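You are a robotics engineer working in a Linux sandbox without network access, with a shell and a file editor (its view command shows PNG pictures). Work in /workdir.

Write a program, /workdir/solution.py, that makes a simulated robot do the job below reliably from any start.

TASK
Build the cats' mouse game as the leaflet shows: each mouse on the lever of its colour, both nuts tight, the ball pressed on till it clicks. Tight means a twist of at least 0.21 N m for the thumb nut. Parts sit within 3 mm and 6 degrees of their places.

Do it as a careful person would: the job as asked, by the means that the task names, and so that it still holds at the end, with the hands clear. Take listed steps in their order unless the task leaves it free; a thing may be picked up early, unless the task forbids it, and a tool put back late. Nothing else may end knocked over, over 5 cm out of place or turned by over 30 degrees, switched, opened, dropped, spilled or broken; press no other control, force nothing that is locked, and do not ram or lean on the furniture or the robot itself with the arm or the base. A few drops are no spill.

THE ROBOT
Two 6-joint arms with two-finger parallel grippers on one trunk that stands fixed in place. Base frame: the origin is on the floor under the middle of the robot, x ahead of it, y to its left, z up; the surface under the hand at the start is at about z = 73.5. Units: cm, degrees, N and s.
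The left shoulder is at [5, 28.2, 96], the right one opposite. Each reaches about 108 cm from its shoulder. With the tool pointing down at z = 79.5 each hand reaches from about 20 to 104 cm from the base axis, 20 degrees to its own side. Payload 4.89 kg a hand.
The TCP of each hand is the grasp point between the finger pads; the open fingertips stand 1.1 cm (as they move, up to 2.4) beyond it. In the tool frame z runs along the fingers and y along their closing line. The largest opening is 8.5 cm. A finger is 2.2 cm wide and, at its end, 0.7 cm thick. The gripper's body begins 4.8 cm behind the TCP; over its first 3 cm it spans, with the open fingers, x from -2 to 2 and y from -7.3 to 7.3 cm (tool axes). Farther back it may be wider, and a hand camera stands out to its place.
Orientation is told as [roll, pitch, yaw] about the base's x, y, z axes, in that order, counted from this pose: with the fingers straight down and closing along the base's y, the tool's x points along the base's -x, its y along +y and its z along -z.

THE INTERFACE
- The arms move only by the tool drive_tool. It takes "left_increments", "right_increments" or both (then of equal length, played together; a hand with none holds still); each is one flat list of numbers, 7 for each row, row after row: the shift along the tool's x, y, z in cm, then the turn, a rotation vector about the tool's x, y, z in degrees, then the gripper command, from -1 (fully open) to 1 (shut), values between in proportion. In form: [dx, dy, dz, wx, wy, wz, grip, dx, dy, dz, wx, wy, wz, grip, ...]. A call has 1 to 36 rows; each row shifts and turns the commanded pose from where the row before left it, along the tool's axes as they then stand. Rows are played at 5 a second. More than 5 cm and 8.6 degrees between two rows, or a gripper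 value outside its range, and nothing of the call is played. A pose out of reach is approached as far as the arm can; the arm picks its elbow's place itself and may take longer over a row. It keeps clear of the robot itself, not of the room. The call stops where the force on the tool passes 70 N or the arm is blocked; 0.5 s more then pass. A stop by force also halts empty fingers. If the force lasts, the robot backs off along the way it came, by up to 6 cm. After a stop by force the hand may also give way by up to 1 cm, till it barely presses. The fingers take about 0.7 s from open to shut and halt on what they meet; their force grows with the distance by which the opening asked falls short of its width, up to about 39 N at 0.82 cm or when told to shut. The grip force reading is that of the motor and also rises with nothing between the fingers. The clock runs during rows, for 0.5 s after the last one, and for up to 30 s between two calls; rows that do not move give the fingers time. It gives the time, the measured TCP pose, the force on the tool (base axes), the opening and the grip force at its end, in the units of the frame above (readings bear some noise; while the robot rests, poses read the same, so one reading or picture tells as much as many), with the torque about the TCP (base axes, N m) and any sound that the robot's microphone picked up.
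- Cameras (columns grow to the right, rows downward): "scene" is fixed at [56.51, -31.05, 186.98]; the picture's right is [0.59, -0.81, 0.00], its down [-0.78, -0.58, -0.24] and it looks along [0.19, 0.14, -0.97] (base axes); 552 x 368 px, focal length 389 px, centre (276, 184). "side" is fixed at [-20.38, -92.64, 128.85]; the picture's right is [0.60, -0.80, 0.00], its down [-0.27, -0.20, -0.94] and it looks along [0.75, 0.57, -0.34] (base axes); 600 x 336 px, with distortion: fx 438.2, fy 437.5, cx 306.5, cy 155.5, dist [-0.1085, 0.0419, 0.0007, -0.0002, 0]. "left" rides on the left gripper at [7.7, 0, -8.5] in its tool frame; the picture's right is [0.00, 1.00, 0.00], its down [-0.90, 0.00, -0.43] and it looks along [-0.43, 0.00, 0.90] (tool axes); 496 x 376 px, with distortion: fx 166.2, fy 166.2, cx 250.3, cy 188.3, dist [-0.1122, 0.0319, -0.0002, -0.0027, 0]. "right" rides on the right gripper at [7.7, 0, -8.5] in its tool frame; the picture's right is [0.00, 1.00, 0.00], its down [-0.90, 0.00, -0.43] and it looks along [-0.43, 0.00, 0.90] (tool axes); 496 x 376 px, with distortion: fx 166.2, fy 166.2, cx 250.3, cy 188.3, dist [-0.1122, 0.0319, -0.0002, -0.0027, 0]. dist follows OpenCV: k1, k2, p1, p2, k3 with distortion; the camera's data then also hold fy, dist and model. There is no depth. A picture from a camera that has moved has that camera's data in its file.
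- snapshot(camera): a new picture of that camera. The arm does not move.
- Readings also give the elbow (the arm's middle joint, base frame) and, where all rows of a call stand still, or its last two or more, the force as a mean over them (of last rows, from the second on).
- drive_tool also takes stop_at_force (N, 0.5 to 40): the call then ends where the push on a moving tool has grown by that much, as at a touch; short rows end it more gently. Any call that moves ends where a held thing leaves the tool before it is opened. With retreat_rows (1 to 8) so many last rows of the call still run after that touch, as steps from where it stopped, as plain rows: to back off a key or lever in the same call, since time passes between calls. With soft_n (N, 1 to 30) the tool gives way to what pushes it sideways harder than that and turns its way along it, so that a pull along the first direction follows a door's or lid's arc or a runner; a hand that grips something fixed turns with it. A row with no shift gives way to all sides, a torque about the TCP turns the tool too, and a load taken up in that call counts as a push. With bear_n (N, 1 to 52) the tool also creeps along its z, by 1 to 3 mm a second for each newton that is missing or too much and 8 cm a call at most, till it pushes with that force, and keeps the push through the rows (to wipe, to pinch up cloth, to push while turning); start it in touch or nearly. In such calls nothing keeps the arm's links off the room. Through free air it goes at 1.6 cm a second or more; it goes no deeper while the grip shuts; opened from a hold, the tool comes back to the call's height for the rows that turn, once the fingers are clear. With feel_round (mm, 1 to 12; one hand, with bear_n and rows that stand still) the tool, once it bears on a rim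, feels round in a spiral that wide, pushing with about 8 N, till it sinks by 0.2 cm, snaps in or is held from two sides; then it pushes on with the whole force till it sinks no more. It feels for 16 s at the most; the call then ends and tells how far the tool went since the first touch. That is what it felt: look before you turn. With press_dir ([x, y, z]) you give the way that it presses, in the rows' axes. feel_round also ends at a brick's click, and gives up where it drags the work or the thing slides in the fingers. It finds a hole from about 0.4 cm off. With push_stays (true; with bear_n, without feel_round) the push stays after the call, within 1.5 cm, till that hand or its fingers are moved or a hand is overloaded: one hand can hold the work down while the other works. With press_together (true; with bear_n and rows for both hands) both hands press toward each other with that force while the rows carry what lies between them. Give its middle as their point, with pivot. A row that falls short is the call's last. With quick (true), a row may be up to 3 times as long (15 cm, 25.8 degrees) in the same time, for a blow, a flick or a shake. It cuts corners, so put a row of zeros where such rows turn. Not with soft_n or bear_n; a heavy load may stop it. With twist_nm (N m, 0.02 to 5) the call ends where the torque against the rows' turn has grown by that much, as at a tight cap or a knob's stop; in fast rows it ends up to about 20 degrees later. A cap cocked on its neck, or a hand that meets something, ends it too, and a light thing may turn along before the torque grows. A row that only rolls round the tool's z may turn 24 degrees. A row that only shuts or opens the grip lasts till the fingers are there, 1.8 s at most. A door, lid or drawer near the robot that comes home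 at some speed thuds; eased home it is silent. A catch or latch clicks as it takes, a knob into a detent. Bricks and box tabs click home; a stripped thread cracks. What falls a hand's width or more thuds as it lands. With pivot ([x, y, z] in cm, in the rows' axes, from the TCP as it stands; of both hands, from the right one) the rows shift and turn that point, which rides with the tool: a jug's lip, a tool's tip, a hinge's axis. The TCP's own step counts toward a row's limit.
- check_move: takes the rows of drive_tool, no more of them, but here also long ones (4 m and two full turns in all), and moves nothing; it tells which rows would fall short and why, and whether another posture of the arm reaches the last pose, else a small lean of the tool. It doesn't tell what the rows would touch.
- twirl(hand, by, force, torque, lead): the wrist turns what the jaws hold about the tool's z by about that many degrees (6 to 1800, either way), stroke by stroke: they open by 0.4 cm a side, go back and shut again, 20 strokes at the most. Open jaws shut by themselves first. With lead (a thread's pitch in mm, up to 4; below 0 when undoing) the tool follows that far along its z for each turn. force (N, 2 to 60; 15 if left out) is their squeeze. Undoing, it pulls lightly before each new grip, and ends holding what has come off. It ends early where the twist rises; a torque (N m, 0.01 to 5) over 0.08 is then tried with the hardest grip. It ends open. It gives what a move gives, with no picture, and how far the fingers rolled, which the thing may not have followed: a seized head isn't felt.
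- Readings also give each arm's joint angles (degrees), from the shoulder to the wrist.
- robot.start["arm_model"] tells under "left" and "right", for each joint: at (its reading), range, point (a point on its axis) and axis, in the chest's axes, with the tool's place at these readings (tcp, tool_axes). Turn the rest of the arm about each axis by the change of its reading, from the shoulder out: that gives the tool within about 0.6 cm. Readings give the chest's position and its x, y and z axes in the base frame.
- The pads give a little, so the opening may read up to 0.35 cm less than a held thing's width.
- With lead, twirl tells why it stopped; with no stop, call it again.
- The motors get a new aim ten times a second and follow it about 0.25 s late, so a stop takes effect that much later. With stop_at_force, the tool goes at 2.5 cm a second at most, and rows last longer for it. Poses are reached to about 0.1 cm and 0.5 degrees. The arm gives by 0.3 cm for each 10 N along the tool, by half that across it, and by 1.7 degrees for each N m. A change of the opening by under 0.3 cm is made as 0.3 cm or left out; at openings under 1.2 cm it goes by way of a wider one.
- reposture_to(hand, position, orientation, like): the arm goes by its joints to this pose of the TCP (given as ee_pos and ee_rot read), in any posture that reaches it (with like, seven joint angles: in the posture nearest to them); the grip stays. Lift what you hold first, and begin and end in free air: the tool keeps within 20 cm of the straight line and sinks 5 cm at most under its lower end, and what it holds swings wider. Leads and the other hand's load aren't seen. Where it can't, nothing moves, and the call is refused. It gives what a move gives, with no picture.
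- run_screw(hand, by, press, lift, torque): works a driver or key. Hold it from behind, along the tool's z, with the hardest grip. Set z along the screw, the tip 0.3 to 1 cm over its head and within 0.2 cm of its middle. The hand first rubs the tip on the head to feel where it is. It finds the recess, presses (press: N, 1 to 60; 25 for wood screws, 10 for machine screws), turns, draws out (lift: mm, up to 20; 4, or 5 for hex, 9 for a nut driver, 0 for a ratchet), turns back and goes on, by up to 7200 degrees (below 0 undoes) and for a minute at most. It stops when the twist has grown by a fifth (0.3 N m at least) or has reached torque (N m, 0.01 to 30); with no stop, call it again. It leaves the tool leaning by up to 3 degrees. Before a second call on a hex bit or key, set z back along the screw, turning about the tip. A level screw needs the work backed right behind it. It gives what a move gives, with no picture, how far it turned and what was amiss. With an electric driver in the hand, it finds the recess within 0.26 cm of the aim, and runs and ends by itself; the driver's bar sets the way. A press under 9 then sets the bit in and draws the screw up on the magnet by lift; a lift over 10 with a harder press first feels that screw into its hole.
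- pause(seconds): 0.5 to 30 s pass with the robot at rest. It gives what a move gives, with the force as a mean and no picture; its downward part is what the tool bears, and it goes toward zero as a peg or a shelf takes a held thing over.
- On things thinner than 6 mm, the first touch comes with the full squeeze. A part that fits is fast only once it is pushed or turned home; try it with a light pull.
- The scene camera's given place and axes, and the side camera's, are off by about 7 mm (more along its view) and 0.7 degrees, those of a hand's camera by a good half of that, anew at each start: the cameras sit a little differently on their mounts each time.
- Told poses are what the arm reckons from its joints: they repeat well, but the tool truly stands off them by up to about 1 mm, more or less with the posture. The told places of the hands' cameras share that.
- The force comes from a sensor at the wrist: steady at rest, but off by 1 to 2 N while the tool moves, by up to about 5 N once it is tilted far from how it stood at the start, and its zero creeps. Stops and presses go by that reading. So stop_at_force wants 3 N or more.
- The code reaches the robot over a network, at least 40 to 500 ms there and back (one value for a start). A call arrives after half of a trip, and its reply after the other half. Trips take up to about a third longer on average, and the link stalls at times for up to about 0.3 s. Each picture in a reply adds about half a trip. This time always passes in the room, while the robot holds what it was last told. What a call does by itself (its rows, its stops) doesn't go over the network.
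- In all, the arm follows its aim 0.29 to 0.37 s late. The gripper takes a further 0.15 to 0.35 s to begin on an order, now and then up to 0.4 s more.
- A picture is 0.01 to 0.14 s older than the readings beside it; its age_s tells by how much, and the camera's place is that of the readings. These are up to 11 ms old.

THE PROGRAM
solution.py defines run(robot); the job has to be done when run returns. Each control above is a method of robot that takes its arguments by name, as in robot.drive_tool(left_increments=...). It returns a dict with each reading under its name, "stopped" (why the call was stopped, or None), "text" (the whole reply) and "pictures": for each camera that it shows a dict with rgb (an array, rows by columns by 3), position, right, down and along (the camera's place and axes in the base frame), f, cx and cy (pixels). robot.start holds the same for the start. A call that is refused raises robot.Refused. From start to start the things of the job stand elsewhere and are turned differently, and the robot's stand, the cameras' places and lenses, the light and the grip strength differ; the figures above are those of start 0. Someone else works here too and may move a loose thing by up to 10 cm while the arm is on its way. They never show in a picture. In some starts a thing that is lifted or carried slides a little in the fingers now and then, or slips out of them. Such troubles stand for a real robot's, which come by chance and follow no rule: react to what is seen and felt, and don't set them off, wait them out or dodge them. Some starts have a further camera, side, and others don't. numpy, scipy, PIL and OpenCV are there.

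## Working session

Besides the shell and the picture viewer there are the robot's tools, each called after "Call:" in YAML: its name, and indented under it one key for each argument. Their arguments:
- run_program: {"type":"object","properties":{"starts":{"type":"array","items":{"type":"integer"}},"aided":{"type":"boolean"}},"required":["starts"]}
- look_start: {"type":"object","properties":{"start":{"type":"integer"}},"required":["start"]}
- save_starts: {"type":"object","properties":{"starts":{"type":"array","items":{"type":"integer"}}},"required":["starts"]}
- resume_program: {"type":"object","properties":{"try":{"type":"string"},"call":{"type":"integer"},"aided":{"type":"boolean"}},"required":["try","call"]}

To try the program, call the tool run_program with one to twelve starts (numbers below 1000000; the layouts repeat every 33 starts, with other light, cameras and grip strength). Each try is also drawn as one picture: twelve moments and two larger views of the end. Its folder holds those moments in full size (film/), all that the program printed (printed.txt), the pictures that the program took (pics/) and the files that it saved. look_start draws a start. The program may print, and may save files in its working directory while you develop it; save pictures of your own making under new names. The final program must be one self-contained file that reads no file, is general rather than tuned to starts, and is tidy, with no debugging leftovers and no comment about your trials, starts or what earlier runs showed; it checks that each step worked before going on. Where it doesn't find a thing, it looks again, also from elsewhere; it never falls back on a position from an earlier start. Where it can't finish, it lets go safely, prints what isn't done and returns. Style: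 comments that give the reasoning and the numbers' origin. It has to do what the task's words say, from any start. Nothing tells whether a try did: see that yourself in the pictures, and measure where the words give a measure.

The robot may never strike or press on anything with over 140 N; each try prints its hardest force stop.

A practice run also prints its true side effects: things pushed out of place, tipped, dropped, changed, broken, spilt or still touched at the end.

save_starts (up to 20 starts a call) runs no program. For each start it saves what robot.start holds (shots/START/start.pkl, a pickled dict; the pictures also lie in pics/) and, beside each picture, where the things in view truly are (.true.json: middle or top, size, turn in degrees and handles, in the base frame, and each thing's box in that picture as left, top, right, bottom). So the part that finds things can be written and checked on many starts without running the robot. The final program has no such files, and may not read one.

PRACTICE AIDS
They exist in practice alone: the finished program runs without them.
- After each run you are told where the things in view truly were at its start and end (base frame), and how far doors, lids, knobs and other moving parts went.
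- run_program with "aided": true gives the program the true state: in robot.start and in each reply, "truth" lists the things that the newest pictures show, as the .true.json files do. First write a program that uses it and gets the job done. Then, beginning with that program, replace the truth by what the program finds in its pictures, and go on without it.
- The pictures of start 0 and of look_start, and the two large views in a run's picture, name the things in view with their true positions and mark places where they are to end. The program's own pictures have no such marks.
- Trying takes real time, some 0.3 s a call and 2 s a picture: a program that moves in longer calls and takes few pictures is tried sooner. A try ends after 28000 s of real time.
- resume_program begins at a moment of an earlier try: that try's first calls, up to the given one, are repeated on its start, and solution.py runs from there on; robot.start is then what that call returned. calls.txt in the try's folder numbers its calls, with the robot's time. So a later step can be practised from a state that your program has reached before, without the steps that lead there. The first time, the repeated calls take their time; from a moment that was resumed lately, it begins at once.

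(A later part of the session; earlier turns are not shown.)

```bash
cd /workdir && cat src/20_parts.py; cat src/60_plan.py
```

```text
# ----------------------------------------------------------------------------------------------
# The hand and the parts, as measured in close-up pictures. Edges are bevelled, so the sizes that
# match the pictures are some 0.04 cm under the round figures.
# ----------------------------------------------------------------------------------------------


def finger_reach(opening):
    """How far the fingertips stand beyond the TCP: they swing on links, out as they close.
    Measured by touching the table at these openings."""
    return np.interp(opening, (0, 0.9, 2.1, 3.4, 5.1, 6.85, 7.7, 8.5),
                     (2.36, 2.38, 2.35, 2.26, 2.02, 1.64, 1.38, 1.06))


def gripper(opening):
    return _gripper(round(float(opening), 1))


@lru_cache(maxsize=None)
def _gripper(opening):
    """The hand in the tool frame. Its first two solids are the fingers."""
    half, tip = opening / 2, finger_reach(opening)
    hand = Shape()
    # Felt out at an edge: 0.6 behind its end a finger is 1.25 thick.
    finger = [(half, tip), (half + 0.72, tip), (half + 1.27, tip - 0.5), (half + 1.3, tip - 3.8),
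              (half, tip - 3.8)]
    links = [(half + 0.2, tip - 3.8), (half + 1.3, tip - 3.5), (half + 3.0, tip - 4.2),
             (7.0, np.interp(opening, (0, 8.5), (-6.2, -8.8))), (4, -9), (0.6, -9), (0.6, -5.5)]
    for section, width in (finger, 1.1), (links, 1.95):
        for s in (-1, 1):
            hand.solid([(x, s * y, z) for x in (-width, width) for y, z in section])
    hand.solid([(x, y, z) for x in (-2, 2) for y in (-3.3, 3.3) for z in (-4.8, -9)])  # palm
    return hand


# What lies behind the camera's view: the gripper's body, its plug box, the camera on its stalk.
HAND_BACK = Shape().solid(np.vstack([3.9 * ring(10) + z * Z for z in (-8.7, -20)]))
HAND_BACK.solid([(x, y, z) for x in (-5.7, -3) for y in (-1.3, 1.3) for z in (-8, -12)])
HAND_BACK.solid([(x, y, z) for y in (-1.6, 1.6) for x, z in [
    (6.6, -8.6), (9.3, -7.9), (10.3, -10.7), (7.6, -11.6), (3.5, -12.3), (3.5, -11)]])

# Places on the base: x points away from the paws, y from the post to the red lever, and the
# origin is under the middle of the plate.
PLATE = 1.4  # its thickness
MIDDLE = 4.5  # y of the middle of the four lanes
LANES = {"red": 12.0, "yellow": 7.0, "green": 2.0, "blue": -3.0}  # the leaflet's order
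AXLE_X, STUD_X, WALL_X = -3.0, 4.5, 8.6
ENDS = (MIDDLE + 11.3, MIDDLE - 11.3)  # y of the keeper's pegs and of the studs
POST = (-2.0, -14.0)


def base_shape():
    base = Shape().box((-9.95, 9.95), (-18, 18), (0, PLATE - 0.2), foot=0.3)  # well rounded
    bearings = [(-1.37, 1.37), (3.63, 6.37), (-6.37, -3.63), (8.64, 12.47), (-12.47, -8.64)]
    for span in np.add(bearings, MIDDLE):
        for cheek in (-1.2, -0.43), (0.43, 1.2):
            base.box(np.add(cheek, AXLE_X), span, (PLATE, 4.53), foot=0)
    for y, out in zip(ENDS, (1, -1)):
        base.lathe([(0.36, 4.5), (0.36, 6.05)], pose((AXLE_X, y, 0)), foot=0)
        base.lathe([(0.36, PLATE), (0.36, 9.12)], pose((STUD_X, y, 0)), foot=0)
        for x in (-1.8, 1.8):
            base.lathe([(0.22, PLATE), (0.22, 2.1)], pose((STUD_X + x, y, 0)), foot=0)
        base.box((7.72, 9.46), sorted((y + 1.3 * out, y + 1.8 * out)), (PLATE, 2.1), foot=0)
    base.box((5.4, 6.6), (MIDDLE - 9.5, MIDDLE + 9.5), (PLATE, 2.73), foot=0)  # the levers' rest
    base.box((7.15, 7.72), (MIDDLE - 9.5, MIDDLE + 9.5), (PLATE, 2.1), foot=0)
    base.box((9.46, 10.0), (MIDDLE - 13.1, MIDDLE + 13.1), (PLATE, 2.1), foot=0)
    base.lathe([(0.8, PLATE), (0.8, 17.3)], pose((*POST, 0)), foot=0)
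    return base.lathe([(0.41, 17.3), (0.41, 18.65)], pose((*POST, 0)), foot=0)


def lever_shape():
    """The paw is at -x, the mouse's peg at +x."""
    lever = Shape().box((-8.05, 8.22), (-1, 1), (0, 1.03), foot=0.3)
    lever.lathe([(1.57, 1.03), (1.57, 1.53)], pose((-6.68, 0, 0)))
    lever.lathe([(0.36, 1.03), (0.36, 2.55)], pose((6.2, 0, 0)), own=False, foot=0)
    return lever.lathe([(0.27, -2.05), (0.27, 2.05)], pose((-1.3, 0, 0.6), turn(X, 90)), own=False)


def slab(x, y, z, holes=()):
    """A box with its origin in the middle and through holes given as (x, y, radius)."""
    shape = Shape().box((-x / 2, x / 2), (-y / 2, y / 2), (-z / 2, z / 2), foot=0.3)
    for hx, hy, radius in holes:
        for side in (1, -1):
            shape.hole((hx, hy, side * z / 2), radius, side)
    return shape


def drum_shape():
    rim = [(2.57, 1.6), (2.54, 1.8), (2.42, 1.94), (2.2, 2.0)]  # the last turn of its rope
    drum = Shape().lathe([(r, -z) for r, z in rim[::-1]] + rim)
    return drum.hole((0, 0, 2), 0.84).hole((0, 0, -2), 0.84, -1)


def nut_shape():
    """The origin is the middle of the disc, which stands on a hub."""
    nut = Shape().lathe([(1.35, -0.48), (1.35, 0.48)]).lathe([(0.76, -1.0), (0.76, -0.48)], foot=0.5)
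    return nut.hole((0, 0, 0.48), 0.37).hole((0, 0, -1.0), 0.37, -1)


# Points on a mouse's ears and eyes. It looks along -x, at the paw of its lever.
EARS = np.array([(0.5, side * y, z) for side in (1, -1)
                 for y, z in ((1.05, 3.65), (1.1, 3.4), (1.3, 3.5), (1.3, 3.2))])
EYES = np.array([(-0.88, side * 0.41, 3.59) for side in (1, -1)])


def mouse_shape():
    mouse = Shape().lathe([(1.34, 0), (1.33, 2.0), (1.25, 2.6), (1.1, 3.2), (0.86, 3.7), (0.6, 4.1),
                           (0.24, 4.52)], foot=0.3).hole((0, 0, 0), 0.45, -1)
    nose = Shape().lathe([(0.21, 4.46), (0.21, 4.6), (0.14, 4.71), (0.04, 4.76)], own=False, foot=0)
    return mouse.join(nose, np.eye(4))


def ball_shape(weight=1.0):
    """The origin is the ball's centre; the collar points to -z. weight is that of the sphere."""
    a = np.radians(np.linspace(-42, 90, 13))
    ball = Shape().lathe(1.99 * np.c_[np.cos(a), np.sin(a)], weight=weight, foot=0)
    return ball.lathe([(1.32, -2.84), (1.32, -1.4)], own=False).hole((0, 0, -2.84), 0.45, -1)


class Kind:
    """What all parts of one sort share.

    same:  the turns that leave it looking and fitting as before
    rests: the ways it can lie on a flat top, the way it is built in first: its turn, and the
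           height at which its outline is sharpest from above
    falls: the same for the ways in which it lies only after a fall
    grips: point and direction of each line along which the fingers may close, and the width there
    depths: how far past that line the fingertips may go
    sides: how far beside that line the middle of the pads may be
    soft:  whether the grip squashes it
    """

    def __init__(self, shape, same, rests, grips, depths, falls=(), sides=(0,), round_=False,
                 soft=False):
        self.shape, self.grips, self.depths, self.sides = shape, grips, depths, sides
        self.round, self.soft = round_, soft
        self.middle = (shape.cloud.min(0) + shape.cloud.max(0)) / 2
        self.size = np.linalg.norm(shape.cloud, axis=1).max()
        self.long = self.size > 5
        self.thinnest = min(*np.ptp(shape.cloud, axis=0), *(width for *_, width in grips))
        self.same = np.array([pose(rot=R) for R in same])
        self.rests, self.falls = ([(pose((0, 0, -(shape.cloud @ R[2]).min()), R), level)
                                   for R, level in ways] for ways in (rests, falls))

    def yaws(self, rest, step):
        """The turns on the floor, a step apart, that differ for a part that rests so."""
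        twins = (rest @ self.same @ inv(rest))[:, 2, 2] > 0.999
        return np.arange(0, 360 / twins.sum() - 1, step)


LEVEL = np.eye(3)
HALF_TURNS = [LEVEL, turn(X, 180), turn(Y, 180), turn(Z, 180)]
SPINS = [turn(Z, a) for a in range(0, 360, 15)]
FLIPS_AND_SPINS = SPINS + [R @ turn(X, 180) for R in SPINS]

THIN = (-0.2, 0, 0.15, 0.3, 0.4)  # a flat part leaves the fingertips little room over the table

KINDS = {
    "base": Kind(base_shape(), [LEVEL], [(LEVEL, PLATE)],
                 [((AXLE_X, MIDDLE - 5, 3.6), *way) for way in ((Y, 2.75), (X, 2.4))], (0.5, 1.0)),
    # A fallen lever lies on its peg and its paw, and it may lean on an end of its axle as well.
    "lever": Kind(lever_shape(), [LEVEL], [(LEVEL, 1.1)],
                  [((x, 0, 0.52), *way) for x in (2.2, 4.0, -3.7, 6.8)
                   for way in ((Y, 2.0), (Z, 1.05))], THIN,
                  [(turn(Y, -4) @ turn(X, 180), 2.0), (turn(X, 133), 2.2), (turn(X, -133), 2.2)]),
    "keeper": Kind(slab(2.36, 24.94, 1.16, [(0, y, 0.45) for y in (-11.3, 11.3)]), HALF_TURNS,
                   [(LEVEL, 1.2)], [((0, y, 0), *way) for y in (0, 5, -5, 9, -9)
                                    for way in ((X, 2.4), (Z, 1.2))], THIN, [(turn(Y, 90), 2.4)]),
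    "mouse": Kind(mouse_shape(), [LEVEL], [(LEVEL, 2.2), (turn(Y, 92), 1.5)],
                  [*(((0, 0, 1.5), R[1], 2.7) for R in SPINS[:12]), ((0, 0, 2.25), Z, 4.5)],
                  (0.3, 0.6, 1.0), round_=True),
    "block": Kind(slab(5.54, 2.38, 5.44, [(0, 0, 0.43), (-1.8, 0, 0.33), (1.8, 0, 0.33)]),
                  HALF_TURNS, [(LEVEL, 5.5), (turn(X, 90), 2.4), (turn(Y, 90), 5.6)],
                  [((0, 0, 0), X, 5.6), ((0, 0, 0), Y, 2.4)], (-0.6, -0.3, 0, 0.3)),
    "wall": Kind(slab(1.55, 24.8, 5.47), HALF_TURNS, [(LEVEL, 5.5), (turn(Y, 90), 1.6)],
                 [*(((0, y, 1.5), X, 1.6) for y in (0, 3, -3, 6, -6, 10, -10)),
                  *(((0, y, 0), Z, 5.5) for y in (0, 5, -5, 9, -9))], (0, 0.5, 1.0)),
    "lid": Kind(slab(5.58, 25.58, 1.16, [(0, y, 1.81) for y in (-7.5, -2.5, 2.5, 7.5)]
                     + [(0, y, 0.42) for y in (-11.3, 11.3)]), HALF_TURNS,
                [(LEVEL, 1.2)], [*(((0, y, 0), X, 5.6) for y in (0, 5, -5, 10, -10)),
                                 *(((1.5, y, 0), Z, 1.2) for y in (0, 5, -5))], THIN,
                [(turn(Y, 90), 5.6)]),
    # Hub up, a nut lies so low that a leaning hand gets it only with the corners of the pads.
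    # It may also lean on its rim and its hub.
    "nut": Kind(nut_shape(), SPINS,
                [(LEVEL, 1.4), (turn(Y, 90), 1.5), (turn(Y, 180), 1.0), (turn(Y, 41), 1.5)],
                [((0, 0, 0), Y, 2.8)], (0.05, 0.2, 0.45, 0.7), sides=(0, 0.75, -0.75), round_=True),
    "drum": Kind(drum_shape(), FLIPS_AND_SPINS, [(LEVEL, 4.0), (turn(Y, 90), 3.0)],
                 [((0, 0, 0), Y, 5.2)], (0.4, 0.8, 1.2), round_=True),
    # Lying, the ball leans on its collar's rim: 2.84 cos 75 + 1.32 sin 75 is its radius.
    "ball": Kind(ball_shape(), SPINS, [(LEVEL, 3.0), (turn(Y, 75), 2.2)], [((0, 0, 0), Y, 4.0)],
                 (0.5, 0.8, 1.1, 1.4), round_=True, soft=True),
}

# Colours as ln(red / green), ln(green / blue) and ln(brightness), less those of the wood around.
COLOURS = {
    "red": (0.55, -0.14, -0.3), "yellow": (0.03, 0.39, 0.1), "green": (-0.55, 0.18, -0.28),
    "blue": (-0.38, -0.58, -0.25), "teal": (-0.68, -0.23, -0.3), "beige": (-0.01, 0.09, 0.06),
    "white": (-0.12, -0.16, 0.45), "brown": (0.12, 0.0, -0.56), "cheese": (-0.01, 0.37, 0.19),
    "brass": (0.12, 0.46, -0.42), "pink": (0.25, -0.3, 0.1), "beech": (0.04, 0.04, 0.07),
    "ear": (0.12, -0.28, 0.2),
}
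# ----------------------------------------------------------------------------------------------
# Planning: which hand takes a part how, so that it can also put it where it is to go.
# ----------------------------------------------------------------------------------------------

RISE = 5.0  # this far over its hold on a loose part the hand is clear of it


def surface(corners, step):
    """Points about a step apart all over a convex solid."""
    points = [corners]
    for a, b, c in corners[ConvexHull(corners).simplices]:
        n = int(max(np.linalg.norm(v) for v in (a - b, b - c, c - a)) / step * 1.5) + 1
        points.append([(i * a + j * b + (n - i - j) * c) / n
                       for i in range(n + 1) for j in range(n + 1 - i)])
    points = np.vstack(points)
    kept = np.unique(np.round(points / step), axis=0, return_index=True)[1]
    return np.r_[corners, points[kept]]


@lru_cache(maxsize=None)
def hand_points(opening):
    """Points on the fingers, and on the rest of the hand."""
    solids = gripper(opening).corners + HAND_BACK.corners
    return (np.vstack([surface(c, 0.35) for c in solids[:2]]),
            np.vstack([surface(c, 1.0) for c in solids[2:]]))


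class Ground:
    """The height of everything, seen from above. A hand that is clear of it can go straight up."""

    CELL, LOW, HIGH = 0.2, np.array((36, -96)), np.array((128, 92))

    def __init__(self, scene, *but, extra=()):
        self.grid = np.moveaxis(np.mgrid[self.LOW[0]:self.HIGH[0]:self.CELL,
                                         self.LOW[1]:self.HIGH[1]:self.CELL, 0:1], 0, -1)[:, :, 0]
        # The leaflet, the tallest thing at the back, is 27 high.
        self.top = np.where(scene.at_back(self.grid), TABLE + 28, scene.floor(self.grid))
        self.scene, self.top, self.widened = scene, self.top.astype(np.float32), {}
        for body in (*scene.bodies(*but), *extra):
            if not body.held:
                self.add(body)

    def cells(self, points):
        cells = np.round((points[..., :2] - self.LOW) / self.CELL).astype(int)
        return tuple(np.moveaxis(np.clip(cells, 0, np.array(self.top.shape) - 1), -1, 0))

    def add(self, body):
        for (planes, _, _), corners in zip(body.shape.solids, body.shape.corners):
            i, j = self.cells(apply(body.T, corners))
            window = np.s_[i.min():i.max() + 1, j.min():j.max() + 1]
            normals = planes[:, :3] @ body.T[:3, :3].T
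            room = 0.05 - planes[:, 3] - (self.grid[window] - body.T[:3, 3]) @ normals.T
            limit = room / (normals[:, 2] + 1e-9)
            rising = normals[:, 2] + 1e-9 > 0
            top, bottom = limit[..., rising].min(-1), limit[..., ~rising].max(-1)
            self.top[window] = np.maximum(self.top[window], np.where(top > bottom, top - 0.05, 0))

    def highest(self, points, within):
        if within not in self.widened:
            size = 2 * round(abs(within) / self.CELL) + 1
            form = cv2.getStructuringElement(cv2.MORPH_ELLIPSE if size < 12 else cv2.MORPH_RECT,
                                             (size, size))
            self.widened[within] = (cv2.dilate if within > 0 else cv2.erode)(self.top, form)
        return self.widened[within][self.cells(points)]

    def gap(self, points, within):
        """How far the points can sink before they meet what lies within that distance of them."""
        return np.min(points[:, 2] - self.highest(points, within))

    def lack(self, points):
        """How much higher the points have to be to travel. A loose part may be anywhere by now,
        and none is over 5.6 high."""
        return max(1 - self.gap(points, 2.4), BOARD + 6.6 - points[:, 2].min())

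    def room(self, arm, tool, opening, wary=0.0):
        """How far the hand can sink, keeping 0.1 cm under the fingers and 0.6 under the rest."""
        fingers, rest = hand_points(round(opening, 1))
        rest, links = apply(tool, rest), np.array(arm.posture(tool)[2])
        if self.scene.past_side(np.r_[rest, links + 5 * Y]) > 0:  # the links are 5 in radius
            return -99
        return min(self.gap(apply(tool, fingers), 0.2 + wary) - 0.1,
                   self.gap(rest, 0.8 + wary) - 0.6, self.gap(links, 5) - 5.5)


@lru_cache(maxsize=None)
def grips_of(kind):
    """Tool poses in the part's frame, with the widths there and a cost for a hold that is
    shallow, far from the middle or from underneath."""
    tools, widths, costs = [], [], []
    for point, closing, width in kind.grips:
        for side, tilt, depth, aside in product((closing, -closing), range(-180, 180, 5),
                                                kind.depths, kind.sides):
            along = turn(side, tilt) @ (X if closing[2] else -Z)
            R = np.array([np.cross(side, along), side, along]).T
            tools.append(pose(point - R @ (aside, 0, finger_reach(width) - depth), R))
            widths.append(width)
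            costs.append(0.8 * (max(kind.depths) - depth) / np.ptp(kind.depths)
                         + 2 * (depth == THIN[0])  # so shallow, the pads may ride up the bevel
                         + 0.4 * np.linalg.norm(np.subtract(point, kind.grips[0][0]))
                         + 3 * abs(aside) + (along[2] > 0.51))
    return np.array(tools), np.array(widths), np.array(costs)


def depth_in_hand(points, tool, opening):
    return max(depth_in(points, Body(shape, tool)).max() for shape in (gripper(opening), HAND_BACK))


@lru_cache(maxsize=None)
def fits(kind, g):
    """Whether in grip g nothing but the pads touches the part."""
    tools, widths, _ = grips_of(kind)
    return depth_in_hand(kind.shape.cloud, tools[g], widths[g] + 0.2) < 0.1


class Holds:
    """The ways in which the hands can hold a part at one of some poses, and rise from there.

    Fingers close level, or nearly so, with room to spare. If need be, `daring` also allows holds
    that close on a slope or come very near other things. `coaxial` allows only those in which a
    roll of the hand turns the part about its own axis.
    """

    def __init__(self, arms, kind, poses, ground, rise=RISE, coaxial=False, daring=False):
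        self.arms, self.kind, self.ground, self.checked = arms, kind, ground, {}
        self.grips, self.widths, _ = grips_of(kind)
        # How much wider than the part the hand opens, its added margin, and what that costs.
        self.openings = [(1.6, 0.4, 0), (1.2, 0, 0.4), (0.6, 0, 1)] + [(0.4, -0.15, 2)] * daring
        self.poses = np.reshape(np.array(poses)[:, None] @ kind.same, (-1, 4, 4))
        self.tools = self.poses[:, None] @ self.grips
        tilt = np.degrees(np.arccos(np.clip(-self.tools[..., 2, 2], -1, 1)))
        yaw = np.degrees(np.arctan2(-self.tools[..., 0, 1], self.tools[..., 1, 1]))
        usable = ((tilt < 56) & (abs(yaw) < 170)
                  & (abs(self.tools[..., 2, 1]) < (0.75 if daring else 0.26)))
        if coaxial:
            usable &= abs(self.grips[:, :2, 2:]).max((1, 2)) < 0.01
        tools = self.tools[usable]
        raised = tools + pose(rise * Z) - np.eye(4)
        self.costs = np.full((len(arms), *usable.shape), np.inf)
        for costs, arm in zip(self.costs, arms):
            stretch, roll, _ = arm.posture(tools)
            stretch = np.maximum(stretch, arm.posture(raised)[0])
            cost = (tilt[usable] / 40 + (roll / 150) ** 2 + 25 * np.maximum(stretch - 0.965, 0)
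                    + 6 * abs(tools[:, 2, 1]))
            for T in arm.shunned:
                cost += 1.5 * np.exp(-np.sum(((tools - T)[:, :3] / (0.5, 0.5, 0.5, 3)) ** 2, (1, 2)))
            costs[usable] = np.where((stretch < STRETCH) & (abs(roll) < 160), cost, np.inf)
        self.bounds = self.costs.min(1)

    def hands(self):
        """The arms that have any hold here."""
        return [arm for a, arm in enumerate(self.arms)
                if any(self.best(a, g)[0] < np.inf for g in np.argsort(self.bounds[a]))]

    def best(self, a, g):
        """For arm a and grip g: the cost, the part's pose and the opening to come or go with."""
        if (a, g) not in self.checked:
            best, arm, width = (np.inf, None, None), self.arms[a], self.widths[g]
            for k in np.argsort(self.costs[a, :, g]):
                cost, tool = self.costs[a, k, g], self.tools[k, g]
                if cost >= best[0] or not fits(self.kind, g):
                    break
                if self.ground.room(arm, tool, width, self.openings[-1][1]) < 0:
                    continue
                for spare, wary, penalty in self.openings:
                    if (cost + penalty < best[0]
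                            and self.ground.room(arm, tool, width + spare, wary) >= 0):
                        best = cost + penalty, self.poses[k], width + spare
            self.checked[a, g] = best
        return self.checked[a, g]

    def choices(self, a):
        """Those of arm a's holds that differ clearly: grip, cost, the part's pose, opening."""
        shallow, found = grips_of(self.kind)[2], {}
        for g in np.argsort(self.bounds[a] + shallow):
            rough = tuple(np.round(self.grips[g][:3] / (0.3, 0.3, 0.3, 3)).ravel())
            cost, *rest = (np.inf,) if rough in found else self.best(a, g)
            if cost < np.inf:
                found[rough] = g, cost + shallow[g], *rest
        return list(found.values())


# wide and release are the openings at start and goal; `then` is a move of the other hand, which
# takes the part over at the goal.
Move = namedtuple("Move", "cost arm grip width start wide goal release then", defaults=[None])


def plan_move(take, put):
    """The cheapest move from one Holds to another, or None."""
    shallow = grips_of(take.kind)[2]
    bounds, best = take.bounds + put.bounds + shallow, None
    for a, g in zip(*np.unravel_index(np.argsort(bounds, axis=None), bounds.shape)):
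        if bounds[a, g] >= (best.cost if best else np.inf):
            break
        end = put.best(a, g)
        if end[0] < np.inf:
            start = take.best(a, g)
            cost = start[0] + end[0] + shallow[g]
            if cost < (best.cost if best else np.inf):
                best = Move(cost, take.arms[a], take.grips[g], take.widths[g], *start[1:], *end[1:])
    return best


def free_spots(scene, ground, part, rest):
    """For each spot where the part can rest so: its poses there, and how crowded they are."""
    spots = scene.board.T[:3, 3] + np.mgrid[-20:18:2.0, -64:65:2.0, 0:1].reshape(3, -1).T
    spots[:, 2] = scene.floor(spots)
    poses = np.array([pose(rot=turn(Z, yaw)) @ rest for yaw in part.kind.yaws(rest, 15)])
    crowding = []
    for T in poses:
        points = apply(T, part.shape.cloud[::3]) + spots[:, None]
        free = ((ground.highest(points, 1.6).max(1) < spots[:, 2] + 0.1)
                & (ground.highest(points, -1.0).min(1) > spots[:, 2] - 0.1)
                & (ground.highest(points, -3.0).min(1) > TABLE - 0.1))
        crowded = sum(ground.highest(points, r).max(1) > BOARD + 0.3 for r in (3, 4.5, 6))
        crowding.append(np.where(free, crowded, np.inf))
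    return [(pose(spot) @ poses[row == row.min()], row.min())
            for spot, row in zip(spots, np.transpose(crowding)) if row.min() < np.inf]


def best_spots(spots, arm):
    """The poses at the spots, those first that are roomy and well within the arm's reach."""
    def drawback(spot):
        place = spot[0][0, :3, 3]
        return spot[1] + abs(place[1]) / 30 + 25 * max(arm.posture(pose(place, DOWN))[0], 0.9)

    return [poses for poses, _ in sorted(spots, key=drawback)]


def plan_rest(scene, ground, part, take, onward=None):
    """The best move that stands the part upright on a free spot, if at all possible on one from
    which it can go on to the Holds `onward`. Failing that, it is laid where it can be stood up."""
    upright, *others = (rest for rest, _ in part.rests)
    move = plan_spot(scene, ground, part, upright, take, onward)
    if not move and part.kind.long:
        move = plan_handover(scene, ground, part, take)
    spots = [] if move or part.kind.long else free_spots(scene, ground, part, upright)
    onward = Holds(take.arms, part.kind, np.vstack(
        [best_spots(spots, arm)[0] for arm in take.arms]), ground) if spots else None
    for rest in others:
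        move = move or plan_spot(scene, ground, part, rest, take, onward)
    return move


def plan_spot(scene, ground, part, rest, take, onward):
    spots, crews = free_spots(scene, ground, part, rest), [h.hands() for h in (take, onward) if h]
    if not spots or not all(crews):
        return None
    places = np.array([poses[0][:3, 3] for poses, _ in spots])
    aim = np.mean([h.poses[0, :3, 3] for h in (take, onward) if h], axis=0)
    drawback = (np.linalg.norm(places - aim, axis=1) / 30 + 4 * scene.peril(part, places)
                + [0.8 * crowded for _, crowded in spots])
    # The spots are tried in the order of a rough guess, with the hand straight down on them.
    tools = np.array([pose(place + 3 * Z, DOWN) for place in places])
    guess = drawback + sum(25 * np.maximum(np.min([arm.posture(tools)[0] for arm in crew], 0), 0.96)
                           for crew in crews)
    at, best = partial(Holds, take.arms, part.kind, ground=ground), None
    for count in range(20):
        k = np.argmin(guess)
        guess += 1.5 * (np.linalg.norm(places - places[k], axis=1) < 7)
        here = at(spots[k][0])
        move = plan_move(take, here)
        then = move and onward and plan_move(at([move.goal]), onward)
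        if move and onward and not then:  # the part's turn there is then chosen for the way on
            then = plan_move(here, onward)
            suited = then and plan_move(take, at([then.start]))
            move, then = (suited, then) if suited else (move, None)
        if move:
            cost = move.cost + drawback[k] + (2 * then.cost if then else 50 * bool(onward))
            if not best or cost < best.cost:
                best = move._replace(cost=cost)
        if count > 3 and best and best.cost < 50:
            break
    return best


def plan_handover(scene, ground, part, take):
    """A move that turns a long part over, or up, by passing it from one hand to the other."""
    kind, grips, pairs = part.kind, take.grips, []
    spots = free_spots(scene, ground, part, kind.rests[0][0])
    for a, (giver, taker) in enumerate((take.arms, take.arms[::-1])):
        puts = next(filter(None, (Holds([taker], kind, poses, ground).choices(0)
                                  for poses in best_spots(spots, taker)[:12])), [])
        for (g, cost, *start), (h, more, *end), S in product(take.choices(a), puts, kind.same):
            A, B = grips[g], S @ grips[h]
            spread = angle(A[:3, 2], B[:3, 2])
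            if 80 < spread < 130 and np.linalg.norm(apply(A, 2 * Z) - apply(B, 2 * Z)) > 4.5:
                first = Move(cost + more + abs(spread - 90) / 20, giver, A, take.widths[g], *start,
                             None, take.widths[g] + 1.6)
                pairs.append((first, Move(0, taker, grips[h], take.widths[h], S,
                                          take.widths[h] + 2.4, *end)))
    moves = []
    for first, second in sorted(pairs, key=lambda pair: pair[0].cost)[:400]:
        points = apply(second.start @ second.grip, np.vstack(hand_points(round(second.wide, 1))))
        if len(moves) < 400 and depth_in_hand(points, first.grip, first.release) < -1:
            moves += meetings(scene, ground, kind, first, second)
    return min(moves, key=lambda move: move.cost, default=None)


def meetings(scene, ground, kind, first, second):
    """The two moves joined, at each pose in the air where the hands can meet in a V."""
    A, B = first.grip, second.start @ second.grip
    up, left = -unit(A[:3, 2] + B[:3, 2]), first.arm.side * unit(B[:3, 2] - A[:3, 2])
    for y, pitch, yaw in product(range(-24, 25, 8), (0, -25), (0, -25, 25)):
        R = turn(Z, yaw) @ turn(Y, pitch) @ np.array([np.cross(left, up), left, up])
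        T = pose((scene.board.T[0, 3] - 11, y, 0) - R @ (A + B)[:3, 3] / 2, R)
        hands = (first.arm, T @ A, first.release), (second.arm, T @ B, second.wide)
        lift = max(ground.lack(apply(T, kind.shape.cloud)),
                   *(4 - ground.room(*hand, wary=1.6) for hand in hands))
        tools = [(arm, shifted(tool, lift * Z - back * tool[:3, 2]))
                 for arm, tool, _ in hands for back in (0, 2 * RISE)]
        if all(arm.reaches(tool) and abs(angles_of(tool)[1]) < 70 for arm, tool in tools):
            cost = ((lift - BOARD) / 10 + scene.over_base(T[:3, 3], 2) + (abs(yaw) - pitch) / 200
                    + sum((arm.posture(tool)[1] / 200) ** 2 for arm, tool in tools))
            T = shifted(T, lift * Z)
            yield first._replace(cost=first.cost + cost, goal=T,
                                 then=second._replace(start=T @ second.start))


def plan_nudge(scene, arms, part):
    """How the shut fingertips, pressed on a part, can slide it to where it has more room:
    the arm, the tool's pose at the touch and the shift; or None."""
    ground, full, points = Ground(scene, part), Ground(scene), apply(part.T, part.shape.cloud)

    def hemmed(shift, within):
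        return np.clip(ground.highest(points + shift, within) - points[:, 2], 0, 2).mean()

    shifts = []
    for way in ring(16):
        for length in np.arange(1, 13) / 2:
            shift = length * way
            if (hemmed(shift, 0.05) > hemmed(0 * X, 0.05) + 0.02
                    or ground.highest(points + shift, -3.0).min() < TABLE - 0.1):
                break
            if length in (1.5, 3, 4.5, 6):
                free = Holds(arms, part.kind, [shifted(part.T, shift)], ground).hands()
                shifts.append((sum(hemmed(shift, r) for r in (1.6, 3, 4.5)) + length / 20
                               + 3 * (not free), shift))
    tools = []
    for lean, yaw in product((0 * X, *20 * ring(8), *40 * ring(8)), (0, 45, -45, 90, -90, 135, -135)):
        tool = turned(tool_pose(part.centre + finger_reach(0) * Z, (0, 0, yaw)), lean, part.centre)
        tools.append(shifted(tool, -full.gap(apply(tool, hand_points(0)[0]), 0.05) * Z))
    for (_, shift), tool, arm in product(sorted(shifts, key=lambda entry: entry[0]), tools, arms):
        path = [shifted(tool, share * shift - 0.3 * Z) for share in (0, 1, 0.33, 0.67)]
        if all(arm.reaches(shifted(T, RISE * Z)) and ground.room(arm, T, 0) >= 0 for T in path):
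            return arm, tool, shift
    return None
```

```bash
cd /workdir && cat src/10_geometry.py src/30_vision.py
```

```text
from collections import namedtuple
from contextlib import suppress
from functools import lru_cache, partial
from itertools import product, takewhile

import cv2
import numpy as np
from scipy.ndimage import gaussian_filter1d
from scipy.spatial import ConvexHull
from scipy.spatial.transform import Rotation

# ----------------------------------------------------------------------------------------------
# Geometry. Lengths are cm, angles degrees, poses 4 x 4 matrices in the robot's base frame.
# ----------------------------------------------------------------------------------------------

X, Y, Z = np.eye(3)


def unit(v):
    v = np.asarray(v, float)
    return v / (np.linalg.norm(v, axis=-1, keepdims=True) + 1e-12)


def turn(axis, degrees):
    return Rotation.from_rotvec(unit(axis) * np.radians(degrees)).as_matrix()


def pose(at=(0, 0, 0), rot=None):
    T = np.eye(4)
    T[:3, 3] = at
    if rot is not None:
        T[:3, :3] = rot
    return T


def inv(T):
    return pose(-T[:3, :3].T @ T[:3, 3], T[:3, :3].T)


def apply(T, points):
    return np.asarray(points, float) @ T[:3, :3].T + T[:3, 3]


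def shifted(T, by):
    return pose(T[:3, 3] + by, T[:3, :3])


def rotvec(R):
    return Rotation.from_matrix(R).as_rotvec(degrees=True)


def turned(T, vector, about):
    """T after a turn (rotation vector in base axes) about a point."""
    R = Rotation.from_rotvec(vector, degrees=True).as_matrix()
    return pose(about + R @ (T[:3, 3] - about), R @ T[:3, :3])


def apart(A, B):
    """Distance and angle between two poses."""
    return np.linalg.norm(A[:3, 3] - B[:3, 3]), np.linalg.norm(rotvec(A[:3, :3].T @ B[:3, :3]))


def between(A, B, share):
    rot = Rotation.from_rotvec(rotvec(A[:3, :3].T @ B[:3, :3]) * share, degrees=True)
    return pose(A[:3, 3] + share * (B[:3, 3] - A[:3, 3]), A[:3, :3] @ rot.as_matrix())


def angle(a, b):
    return np.degrees(np.arccos(np.clip(unit(a) @ unit(b), -1, 1)))


def heading(T):
    return np.degrees(np.arctan2(T[1, 0], T[0, 0]))


def wrap(degrees, period=360):
    return (degrees + period / 2) % period - period / 2


def swing(a, b):
    """The shortest turn that takes direction a to b."""
    axis = np.cross(a, b)
    return turn(axis if np.linalg.norm(axis) > 1e-9 else np.cross(a, (0.6, 0.8, 0.1)), angle(a, b))


def ring(count):
    a = (np.arange(count) + 0.5) * 2 * np.pi / count
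    return np.c_[np.cos(a), np.sin(a), np.zeros(count)]


def spaced(low, high, step):
    count = max(1, int(round((high - low) / step + 1e-3)))
    return low + (np.arange(count) + 0.5) * (high - low) / count


class Shape:
    """A rigid body made of convex solids, with the points that a picture of it is matched by.

    edges: rows of point, tangent, normals of the two faces that meet there, weight, own colour?
    skin:  rows of point, normal, weight, own colour?; on round faces, where outlines may fall
    """

    STEP = 0.25

    def __init__(self):
        self.edges, self.skin = np.zeros((0, 14)), np.zeros((0, 8))
        self.solids, self.corners, self.holes, self.cloud = [], [], [], np.zeros((0, 3))

    def _edge(self, points, tangents, first, second, weight, own):
        n = len(points)
        columns = [np.broadcast_to(c, (n, 3)) for c in (points, tangents, first, second)]
        self.edges = np.r_[self.edges, np.c_[(*columns, np.full(n, weight), np.full(n, own))]]

    def solid(self, corners):
        """A convex solid that hides and obstructs, given by its corners."""
        corners = np.asarray(corners, float)
        planes = np.unique(np.round(ConvexHull(corners).equations, 5) + 0.0, axis=0)
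        middle = (corners.max(0) + corners.min(0)) / 2
        self.corners.append(corners)
        self.solids.append((planes, middle, np.linalg.norm(corners - middle, axis=1).max()))
        return self

    def box(self, x, y, z, weight=1.0, own=True, foot=1.0):
        """foot weighs the lower edges, which may lie in a contact shadow or be no edges at all."""
        span, axes = np.array([x, y, z], float), np.eye(3)
        for k in range(3):
            a, b = (k + 1) % 3, (k + 2) % 3
            along = spaced(*span[k], self.STEP)[:, None] * axes[k]
            for i in (0, 1):
                for j in (0, 1):
                    low = (a == 2 and i == 0) or (b == 2 and j == 0)
                    self._edge(along + span[a, i] * axes[a] + span[b, j] * axes[b], axes[k],
                               (2 * i - 1) * axes[a], (2 * j - 1) * axes[b],
                               weight * (foot if low else 1), own)
        ticks = [np.linspace(*s, int(np.ceil((s[1] - s[0]) / 0.6)) + 1) for s in span]
        grid = np.stack(np.meshgrid(*ticks), -1).reshape(-1, 3)
        self.cloud = np.r_[self.cloud, grid[np.isclose(grid[..., None], span).any((1, 2))]]
        return self.solid([(i, j, k) for i in x for j in y for k in z])

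    def lathe(self, profile, place=np.eye(4), weight=1.0, own=True, foot=1.0):
        """A convex body of revolution about the z of place; profile: (radius, z) from below."""
        profile = np.array(profile, float)
        R, around = place[:3, :3], ring(64)
        outline = np.r_[[[0, profile[0, 1]]], profile, [[0, profile[-1, 1]]]]
        normals = unit(np.diff(outline, axis=0)[:, ::-1] * (1, -1))
        for k, (r, z) in enumerate(profile):
            if r > 0.15 and normals[k] @ normals[k + 1] < 0.8:
                out = ring(int(round(2 * np.pi * r / self.STEP)))
                faces = [(n[0] * out + n[1] * Z) @ R.T for n in normals[k:k + 2]]
                self._edge(apply(place, r * out + z * Z), np.cross(Z, out) @ R.T, *faces,
                           weight * (foot if k == 0 else 1), own)
        for a, b, n in zip(profile, profile[1:], normals[1:]):
            length = np.linalg.norm(b - a)
            for s in spaced(0, 1, self.STEP / length):
                r, z = a + s * (b - a)
                rows = np.c_[apply(place, r * around + z * Z), (n[0] * around + n[1] * Z) @ R.T,
                             np.full(64, weight), np.full(64, own)]
                self.skin = np.r_[self.skin, rows]
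        for a, b in zip(outline, outline[1:]):
            for s in np.linspace(0, 1, int(np.linalg.norm(b - a) / 0.6) + 2)[1:]:
                r, z = a + s * (b - a)
                self.cloud = np.r_[self.cloud, apply(place, r * ring(int(r * 9) + 5) + z * Z)]
        return self.solid(apply(place, np.vstack([r * ring(12) + z * Z for r, z in profile])))

    def join(self, other, T):
        """Adds another shape at pose T."""
        R, edges, skin = T[:3, :3], other.edges, other.skin
        self.edges = np.r_[self.edges, np.c_[apply(T, edges[:, :3]), *(
            edges[:, k:k + 3] @ R.T for k in (3, 6, 9)), edges[:, 12:]]]
        self.skin = np.r_[self.skin, np.c_[apply(T, skin[:, :3]), skin[:, 3:6] @ R.T, skin[:, 6:]]]
        for corners in other.corners:
            self.solid(apply(T, corners))
        return self

    def hole(self, at, radius, side=1, weight=1.0):
        """The rim of an upright hole in a face that looks up (side 1) or down (-1)."""
        out = ring(int(round(2 * np.pi * radius / self.STEP * 1.5)))
        self._edge(at + radius * out, np.cross(Z, out), side * Z, side * Z, weight, False)
        self.holes.append((np.array(at, float), radius, side))
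        return self


# ----------------------------------------------------------------------------------------------
# Vision: shapes are laid on the edges in the hand cameras' pictures.
# ----------------------------------------------------------------------------------------------

# The camera in the tool frame, as the task gives it.
MOUNT = pose((7.7, 0, -8.5), turn(Y, -25.48) @ turn(Z, 90))


class Camera:
    """A hand's camera. places are its told places in the tool frame. It truly sits about 4 mm and
    0.4 degrees off the told mount; error holds that."""

    def __init__(self):
        self.error, self.places, self.woods = np.zeros(6), [], []

    @property
    def offset(self):
        return pose(self.error[:3], Rotation.from_rotvec(self.error[3:], True).as_matrix())


class View:
    """One picture of a hand camera, with the tool's pose and opening at that time."""

    def __init__(self, picture, camera, opening):
        self.camera, self.opening = camera, opening
        axes = np.array([picture["right"], picture["down"], picture["along"]], float).T
        told = pose(picture["position"], Rotation.from_matrix(axes).as_matrix())
        # The camera's told pose is less noisy than the tool's, so the tool's is taken from it.
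        self.mount = pose(np.median(camera.places, axis=0), MOUNT[:3, :3])
        self.tool = told @ inv(self.mount)
        self.error = np.zeros(6)  # the arm's own error at this pose
        self.focal = np.array([picture["f"], picture.get("fy", picture["f"])])
        self.centre = np.array([picture["cx"], picture["cy"]])
        self.dist = np.array(picture.get("dist", np.zeros(5)), float)
        self.rgb = np.asarray(picture["rgb"])
        self.size = np.array(self.rgb.shape[1::-1])
        # Brightness and two colour differences. Colour counts for more: shadows have none.
        mix = np.array([[0.33, 0.33, 0.33], [1.1, -1.1, 0], [0.4, 0.4, -0.8]], np.float32)
        self.tones = cv2.transform(self.rgb.astype(np.float32), mix)
        self.clear = np.ones(self.rgb.shape[:2], np.float32)  # where the hand is not in the way
        for corners in gripper(opening).corners:
            hull = cv2.convexHull(self.pixels(apply(inv(self.mount), corners)).astype(np.int32))
            cv2.fillConvexPoly(self.clear, hull, 0)
        self.clear = cv2.erode(self.clear, np.ones((9, 9)), borderValue=0)
        # Most of the work area is bare wood: it tells the exposure and the camera's colour cast.
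        logs = cv2.transform(np.log(self.rgb.astype(np.float32) + 8),
                             np.array([[1, -1, 0], [0, 1, -1], [1 / 3] * 3], np.float32))
        spots = self.project(np.mgrid[66:101, -55:56, 74:75].reshape(3, -1).T)
        spots = spots[sample(self.clear, spots) > 0.5]
        if len(spots) > 100 or not camera.woods:
            camera.woods.append(np.median(sample(logs, spots), axis=0))
        wood = camera.woods[-1]
        self.colours = logs - np.r_[np.median(camera.woods, axis=0)[:2], wood[2]].astype(np.float32)

    @property
    def true_tool(self):
        return shifted(turned(self.tool, self.error[3:], self.tool[:3, 3]), self.error[:3])

    @property
    def eye(self):
        return self.true_tool @ self.mount @ self.camera.offset

    def pixels(self, local):
        """Pixels of points given in the camera's frame."""
        k1, k2, p1, p2, k3 = self.dist
        flat = np.clip(local[..., :2] / np.maximum(local[..., 2:], 0.5), -3, 3)
        x, y = flat[..., 0], flat[..., 1]
        r2 = x * x + y * y
        gain = 1 + r2 * (k1 + r2 * (k2 + r2 * k3))
        bent = np.stack([x * gain + 2 * p1 * x * y + p2 * (r2 + 2 * x * x),
                         y * gain + p1 * (r2 + 2 * y * y) + 2 * p2 * x * y], -1)
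        return bent * self.focal + self.centre

    def project(self, points):
        return self.pixels(apply(inv(self.eye), points))

    def rays(self, pixels):
        K = np.array([[self.focal[0], 0, self.centre[0]], [0, self.focal[1], self.centre[1]],
                      [0, 0, 1]])
        flat = cv2.undistortPointsIter(np.reshape(pixels, (-1, 1, 2)).astype(float), K, self.dist,
                                       None, None, (3, 30, 1e-6)).reshape(-1, 2)
        return unit(np.c_[flat, np.ones(len(flat))]) @ self.eye[:3, :3].T

    def inside(self, pixels, margin=4):
        return np.all((pixels > margin) & (pixels < self.size - 1 - margin), axis=-1)


def sample(image, pixels):
    flat = np.asarray(pixels, np.float32).reshape(-1, 2)
    rows = np.pad(flat, ((0, -len(flat) % 256), (0, 0))).reshape(-1, 256, 2)
    if not len(rows):
        return np.zeros(pixels.shape[:-1] + image.shape[2:], np.float32)
    values = cv2.remap(image, rows, None, cv2.INTER_LINEAR, borderMode=cv2.BORDER_REPLICATE)
    return values.reshape(-1, *image.shape[2:])[:len(flat)].reshape(
        pixels.shape[:-1] + image.shape[2:])


def hidden(points, eye, shape, T, grow):
    """Which points the shape at pose T, grown by so much, hides from the eye."""
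    points, eye = apply(inv(T), points), apply(inv(T), eye)
    sight = eye - points
    length = np.maximum(np.sum(sight * sight, 1), 1e-9)
    result = np.zeros(len(points), bool)
    for planes, middle, radius in shape.solids:
        nearest = np.clip(np.sum((middle - points) * sight, 1) / length, 0, 1)
        miss = points + nearest[:, None] * sight - middle
        k = np.flatnonzero((np.sum(miss * miss, 1) < (radius + max(grow, 0)) ** 2) & ~result)
        if len(k):
            height = points[k] @ planes[:, :3].T + planes[:, 3] - grow
            rate = sight[k] @ planes[:, :3].T + 1e-12
            cut = -height / rate
            enter = np.maximum(np.where(rate < 0, cut, 0).max(1), 0)
            result[k] = enter < np.minimum(np.where(rate > 0, cut, 1).min(1), 1)
    return result


class Body:
    """A shape at a pose: in the base frame, or in the tool frame while `held`.

    slack is how far off the pose may be: along x, y, z (cm), then about them (degrees).
    """

    def __init__(self, shape, T, slack=(1, 1, 1, 10, 10, 10), held=False, part=None):
        self.shape, self.T, self.slack, self.held = shape, T, np.array(slack, float), held
        self.part = part  # the part that this is a trial of
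        self.support, self.seen, self.doubt = 0.0, 0, self.slack

    def pose_in(self, view):
        return view.true_tool @ self.T if self.held else self.T


def outline(body, view, others):
    """The body's edge points that the view can see: rows of point and tangent (in the body's
    frame), weight, and 1 or -1 where the body's colour ends on the tangent's one or other side."""
    T = body.pose_in(view)
    eye = view.eye[:3, 3]
    own_eye = apply(inv(T), eye)
    edges, skin = body.shape.edges, body.shape.skin
    sight = unit(own_eye - edges[:, :3])
    first, second = np.sum(edges[:, 6:9] * sight, 1), np.sum(edges[:, 9:12] * sight, 1)
    outward = np.sign(np.sum(np.cross(edges[:, 3:6], sight) * (edges[:, 6:9] + edges[:, 9:12]), 1))
    rim = np.minimum(first, second) < 0
    rows = np.c_[edges[:, :6], edges[:, 12], outward * rim * edges[:, 13]]
    # A face seen almost edge on merges with its neighbour, so its inner edge is left out.
    rows = rows[(np.maximum(first, second) > 0.02) & (rim | (np.minimum(first, second) > 0.12))
                & (edges[:, 12] > 0) & (np.abs(np.sum(edges[:, 3:6] * sight, 1)) < 0.96)]
    sight = unit(own_eye - skin[:, :3])
    grazing = (np.abs(np.sum(skin[:, 3:6] * sight, 1)) < 0.05) & (skin[:, 6] > 0)
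    skin, sight = skin[grazing], sight[grazing]
    rows = np.r_[rows, np.c_[skin[:, :3], unit(np.cross(sight, skin[:, 3:6])), skin[:, 6:8]]]
    points = apply(T, rows[:, :3])
    local = apply(inv(view.eye), points)
    keep = view.inside(view.pixels(local)) & (local[:, 2] > 2)
    rows, points = rows[keep], points[keep]
    covers = [(body.shape, T, -0.04), (gripper(view.opening), view.true_tool, 0.1)]
    covers += [(o.shape, o.pose_in(view), 0.05) for o in others if o is not body]
    for cover in covers:
        keep = ~hidden(points, eye, *cover)
        rows, points = rows[keep], points[keep]
    return rows


class Trace:
    """The edges that one view shows along the normals of one body's outline."""

    def __init__(self, body, view, rows, reach):
        self.body, self.view, self.rows = body, view, rows
        T = body.pose_in(view)
        points, tangents = apply(T, rows[:, :3]), rows[:, 3:6] @ T[:3, :3].T
        self.pixels = view.project(points)
        along = (view.project(points + 0.01 * tangents) - self.pixels) * 100
        # Points closer together than two pixels tell the same thing twice.
        self.weight = rows[:, 6] * np.minimum(np.linalg.norm(along, axis=1) * Shape.STEP / 2, 1)
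        along = unit(along)
        self.normal = np.c_[-along[:, 1], along[:, 0]]
        offsets = np.arange(-reach - 1, reach + 1.01, 0.5)
        line = self.pixels[:, None] + offsets[:, None] * self.normal[:, None]
        profile = sum(sample(view.tones, line + s * along[:, None]) for s in (-1.2, 0, 1.2)) / 3
        slope = np.linalg.norm(profile[:, 3:] - profile[:, :-3], axis=2) / 1.5
        left, mid, right = slope[:, :-2], slope[:, 1:-1], slope[:, 2:]
        peaks = np.where((mid > left) & (mid >= right), mid, 0)
        best = np.argsort(-peaks, axis=1)[:, :4]
        left, mid, right, peak = (np.take_along_axis(a, best, 1) for a in (left, mid, right, peaks))
        fine = 0.5 * (left - right) / np.minimum(left - 2 * mid + right, -1e-6)
        self.offsets = offsets[best] + 1.25 + 0.5 * np.clip(fine, -1, 1)
        # Grain alone gives slopes of 1 to 2 levels a pixel. Of two edges the stronger is likelier.
        self.strength = peak ** 4 / (peak ** 4 + 2.5 ** 4) * np.sqrt(peak / (peak[:, :1] + 1e-6))

    def residuals(self, blur):
        """How far each point is from its edge (px), its weight, and the derivative by the point."""
        points = apply(self.body.pose_in(self.view), self.rows[:, :3])
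        moved = self.view.project(points[:, None] + np.r_[np.zeros((1, 3)), np.eye(3) * 1e-3])
        across = np.sum((moved - self.pixels[:, None]) * self.normal[:, None], 2)
        gaps = self.offsets - across[:, :1]
        likely = self.strength * np.exp(-0.5 * (gaps / blur) ** 2)
        total = likely.sum(1) + 1e-12
        self.match = likely.max(1)
        return (np.sum(likely * gaps, 1) / total, self.weight * total / (total + 0.15), points,
                (across[:, 1:] - across[:, :1]) * 1e3)


# How far a told pose may be off from picture to picture, and a camera from its told mount.
ARM_SLACK = np.array([0.03, 0.03, 0.03, 0.06, 0.06, 0.06])
MOUNT_SLACK = np.array([0.35, 0.35, 0.7, 0.4, 0.4, 0.4])


def fit(bodies, views, others=(), blurs=(3, 1.5, 0.8), cameras=()):
    """Lays the bodies on the views' edges by robust least squares, from coarse to fine.

    `others` only hide things. The views' errors are fitted along, and those of `cameras`.
    Leaves in each body the share of its outline that met an edge and the doubt that remains.
    """
    unknowns = [*bodies, *views, *cameras]
    column = {id(u): np.arange(6) + 6 * k for k, u in enumerate(unknowns)}
    slack = np.concatenate([b.slack for b in bodies] + [ARM_SLACK] * len(views)
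                           + [MOUNT_SLACK] * len(cameras))
    gone = np.concatenate([np.zeros(6 * len(bodies))] + [u.error for u in (*views, *cameras)])
    scene = [*bodies, *(o for o in others if not any(o is b for b in bodies))]

    def motion(points, slope, about, axes=np.eye(3)):
        return np.c_[slope @ axes, np.radians(np.cross(points - about, slope)) @ axes]

    for blur in blurs:
        traces = [Trace(b, v, outline(b, v, scene), np.ceil(2 * blur + 1))
                  for b in bodies for v in views]
        traces = [t for t in traces if len(t.rows) > 3]
        for _ in range(4):
            normal, pull = np.diag(slack ** -2.0), -gone / slack ** 2
            for trace in traces:
                body, view = trace.body, trace.view
                gap, weight, points, slope = trace.residuals(blur)
                frame = view.true_tool[:3, :3] if body.held else np.eye(3)
                blocks = {id(body): motion(points, slope, body.pose_in(view)[:3, 3], frame)}
                if not body.held:
                    blocks[id(view)] = -motion(points, slope, view.true_tool[:3, 3])
                if id(view.camera) in column:
                    blocks[id(view.camera)] = -motion(points, slope, view.eye[:3, 3],
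                                                      view.eye[:3, :3])
                k = np.concatenate([column[key] for key in blocks])
                J = np.hstack(list(blocks.values()))
                weighted = J.T * weight / max(blur, 0.8) ** 2
                normal[np.ix_(k, k)] += weighted @ J
                pull[k] += weighted @ gap
            step = np.linalg.solve(normal, pull)
            gone += step
            for body in bodies:
                s = step[column[id(body)]]
                body.T = shifted(turned(body.T, s[3:], body.T[:3, 3]), s[:3])
            for thing in (*views, *cameras):
                thing.error = gone[column[id(thing)]]
    doubt = np.sqrt(np.diag(np.linalg.inv(normal)))
    for body in bodies:
        own = [t for t in traces if t.body is body]
        body.seen = sum(t.weight.sum() for t in own)
        body.support = sum(t.weight @ t.match for t in own) / max(body.seen, 1e-6)
        body.doubt = doubt[column[id(body)]]
    return traces
```

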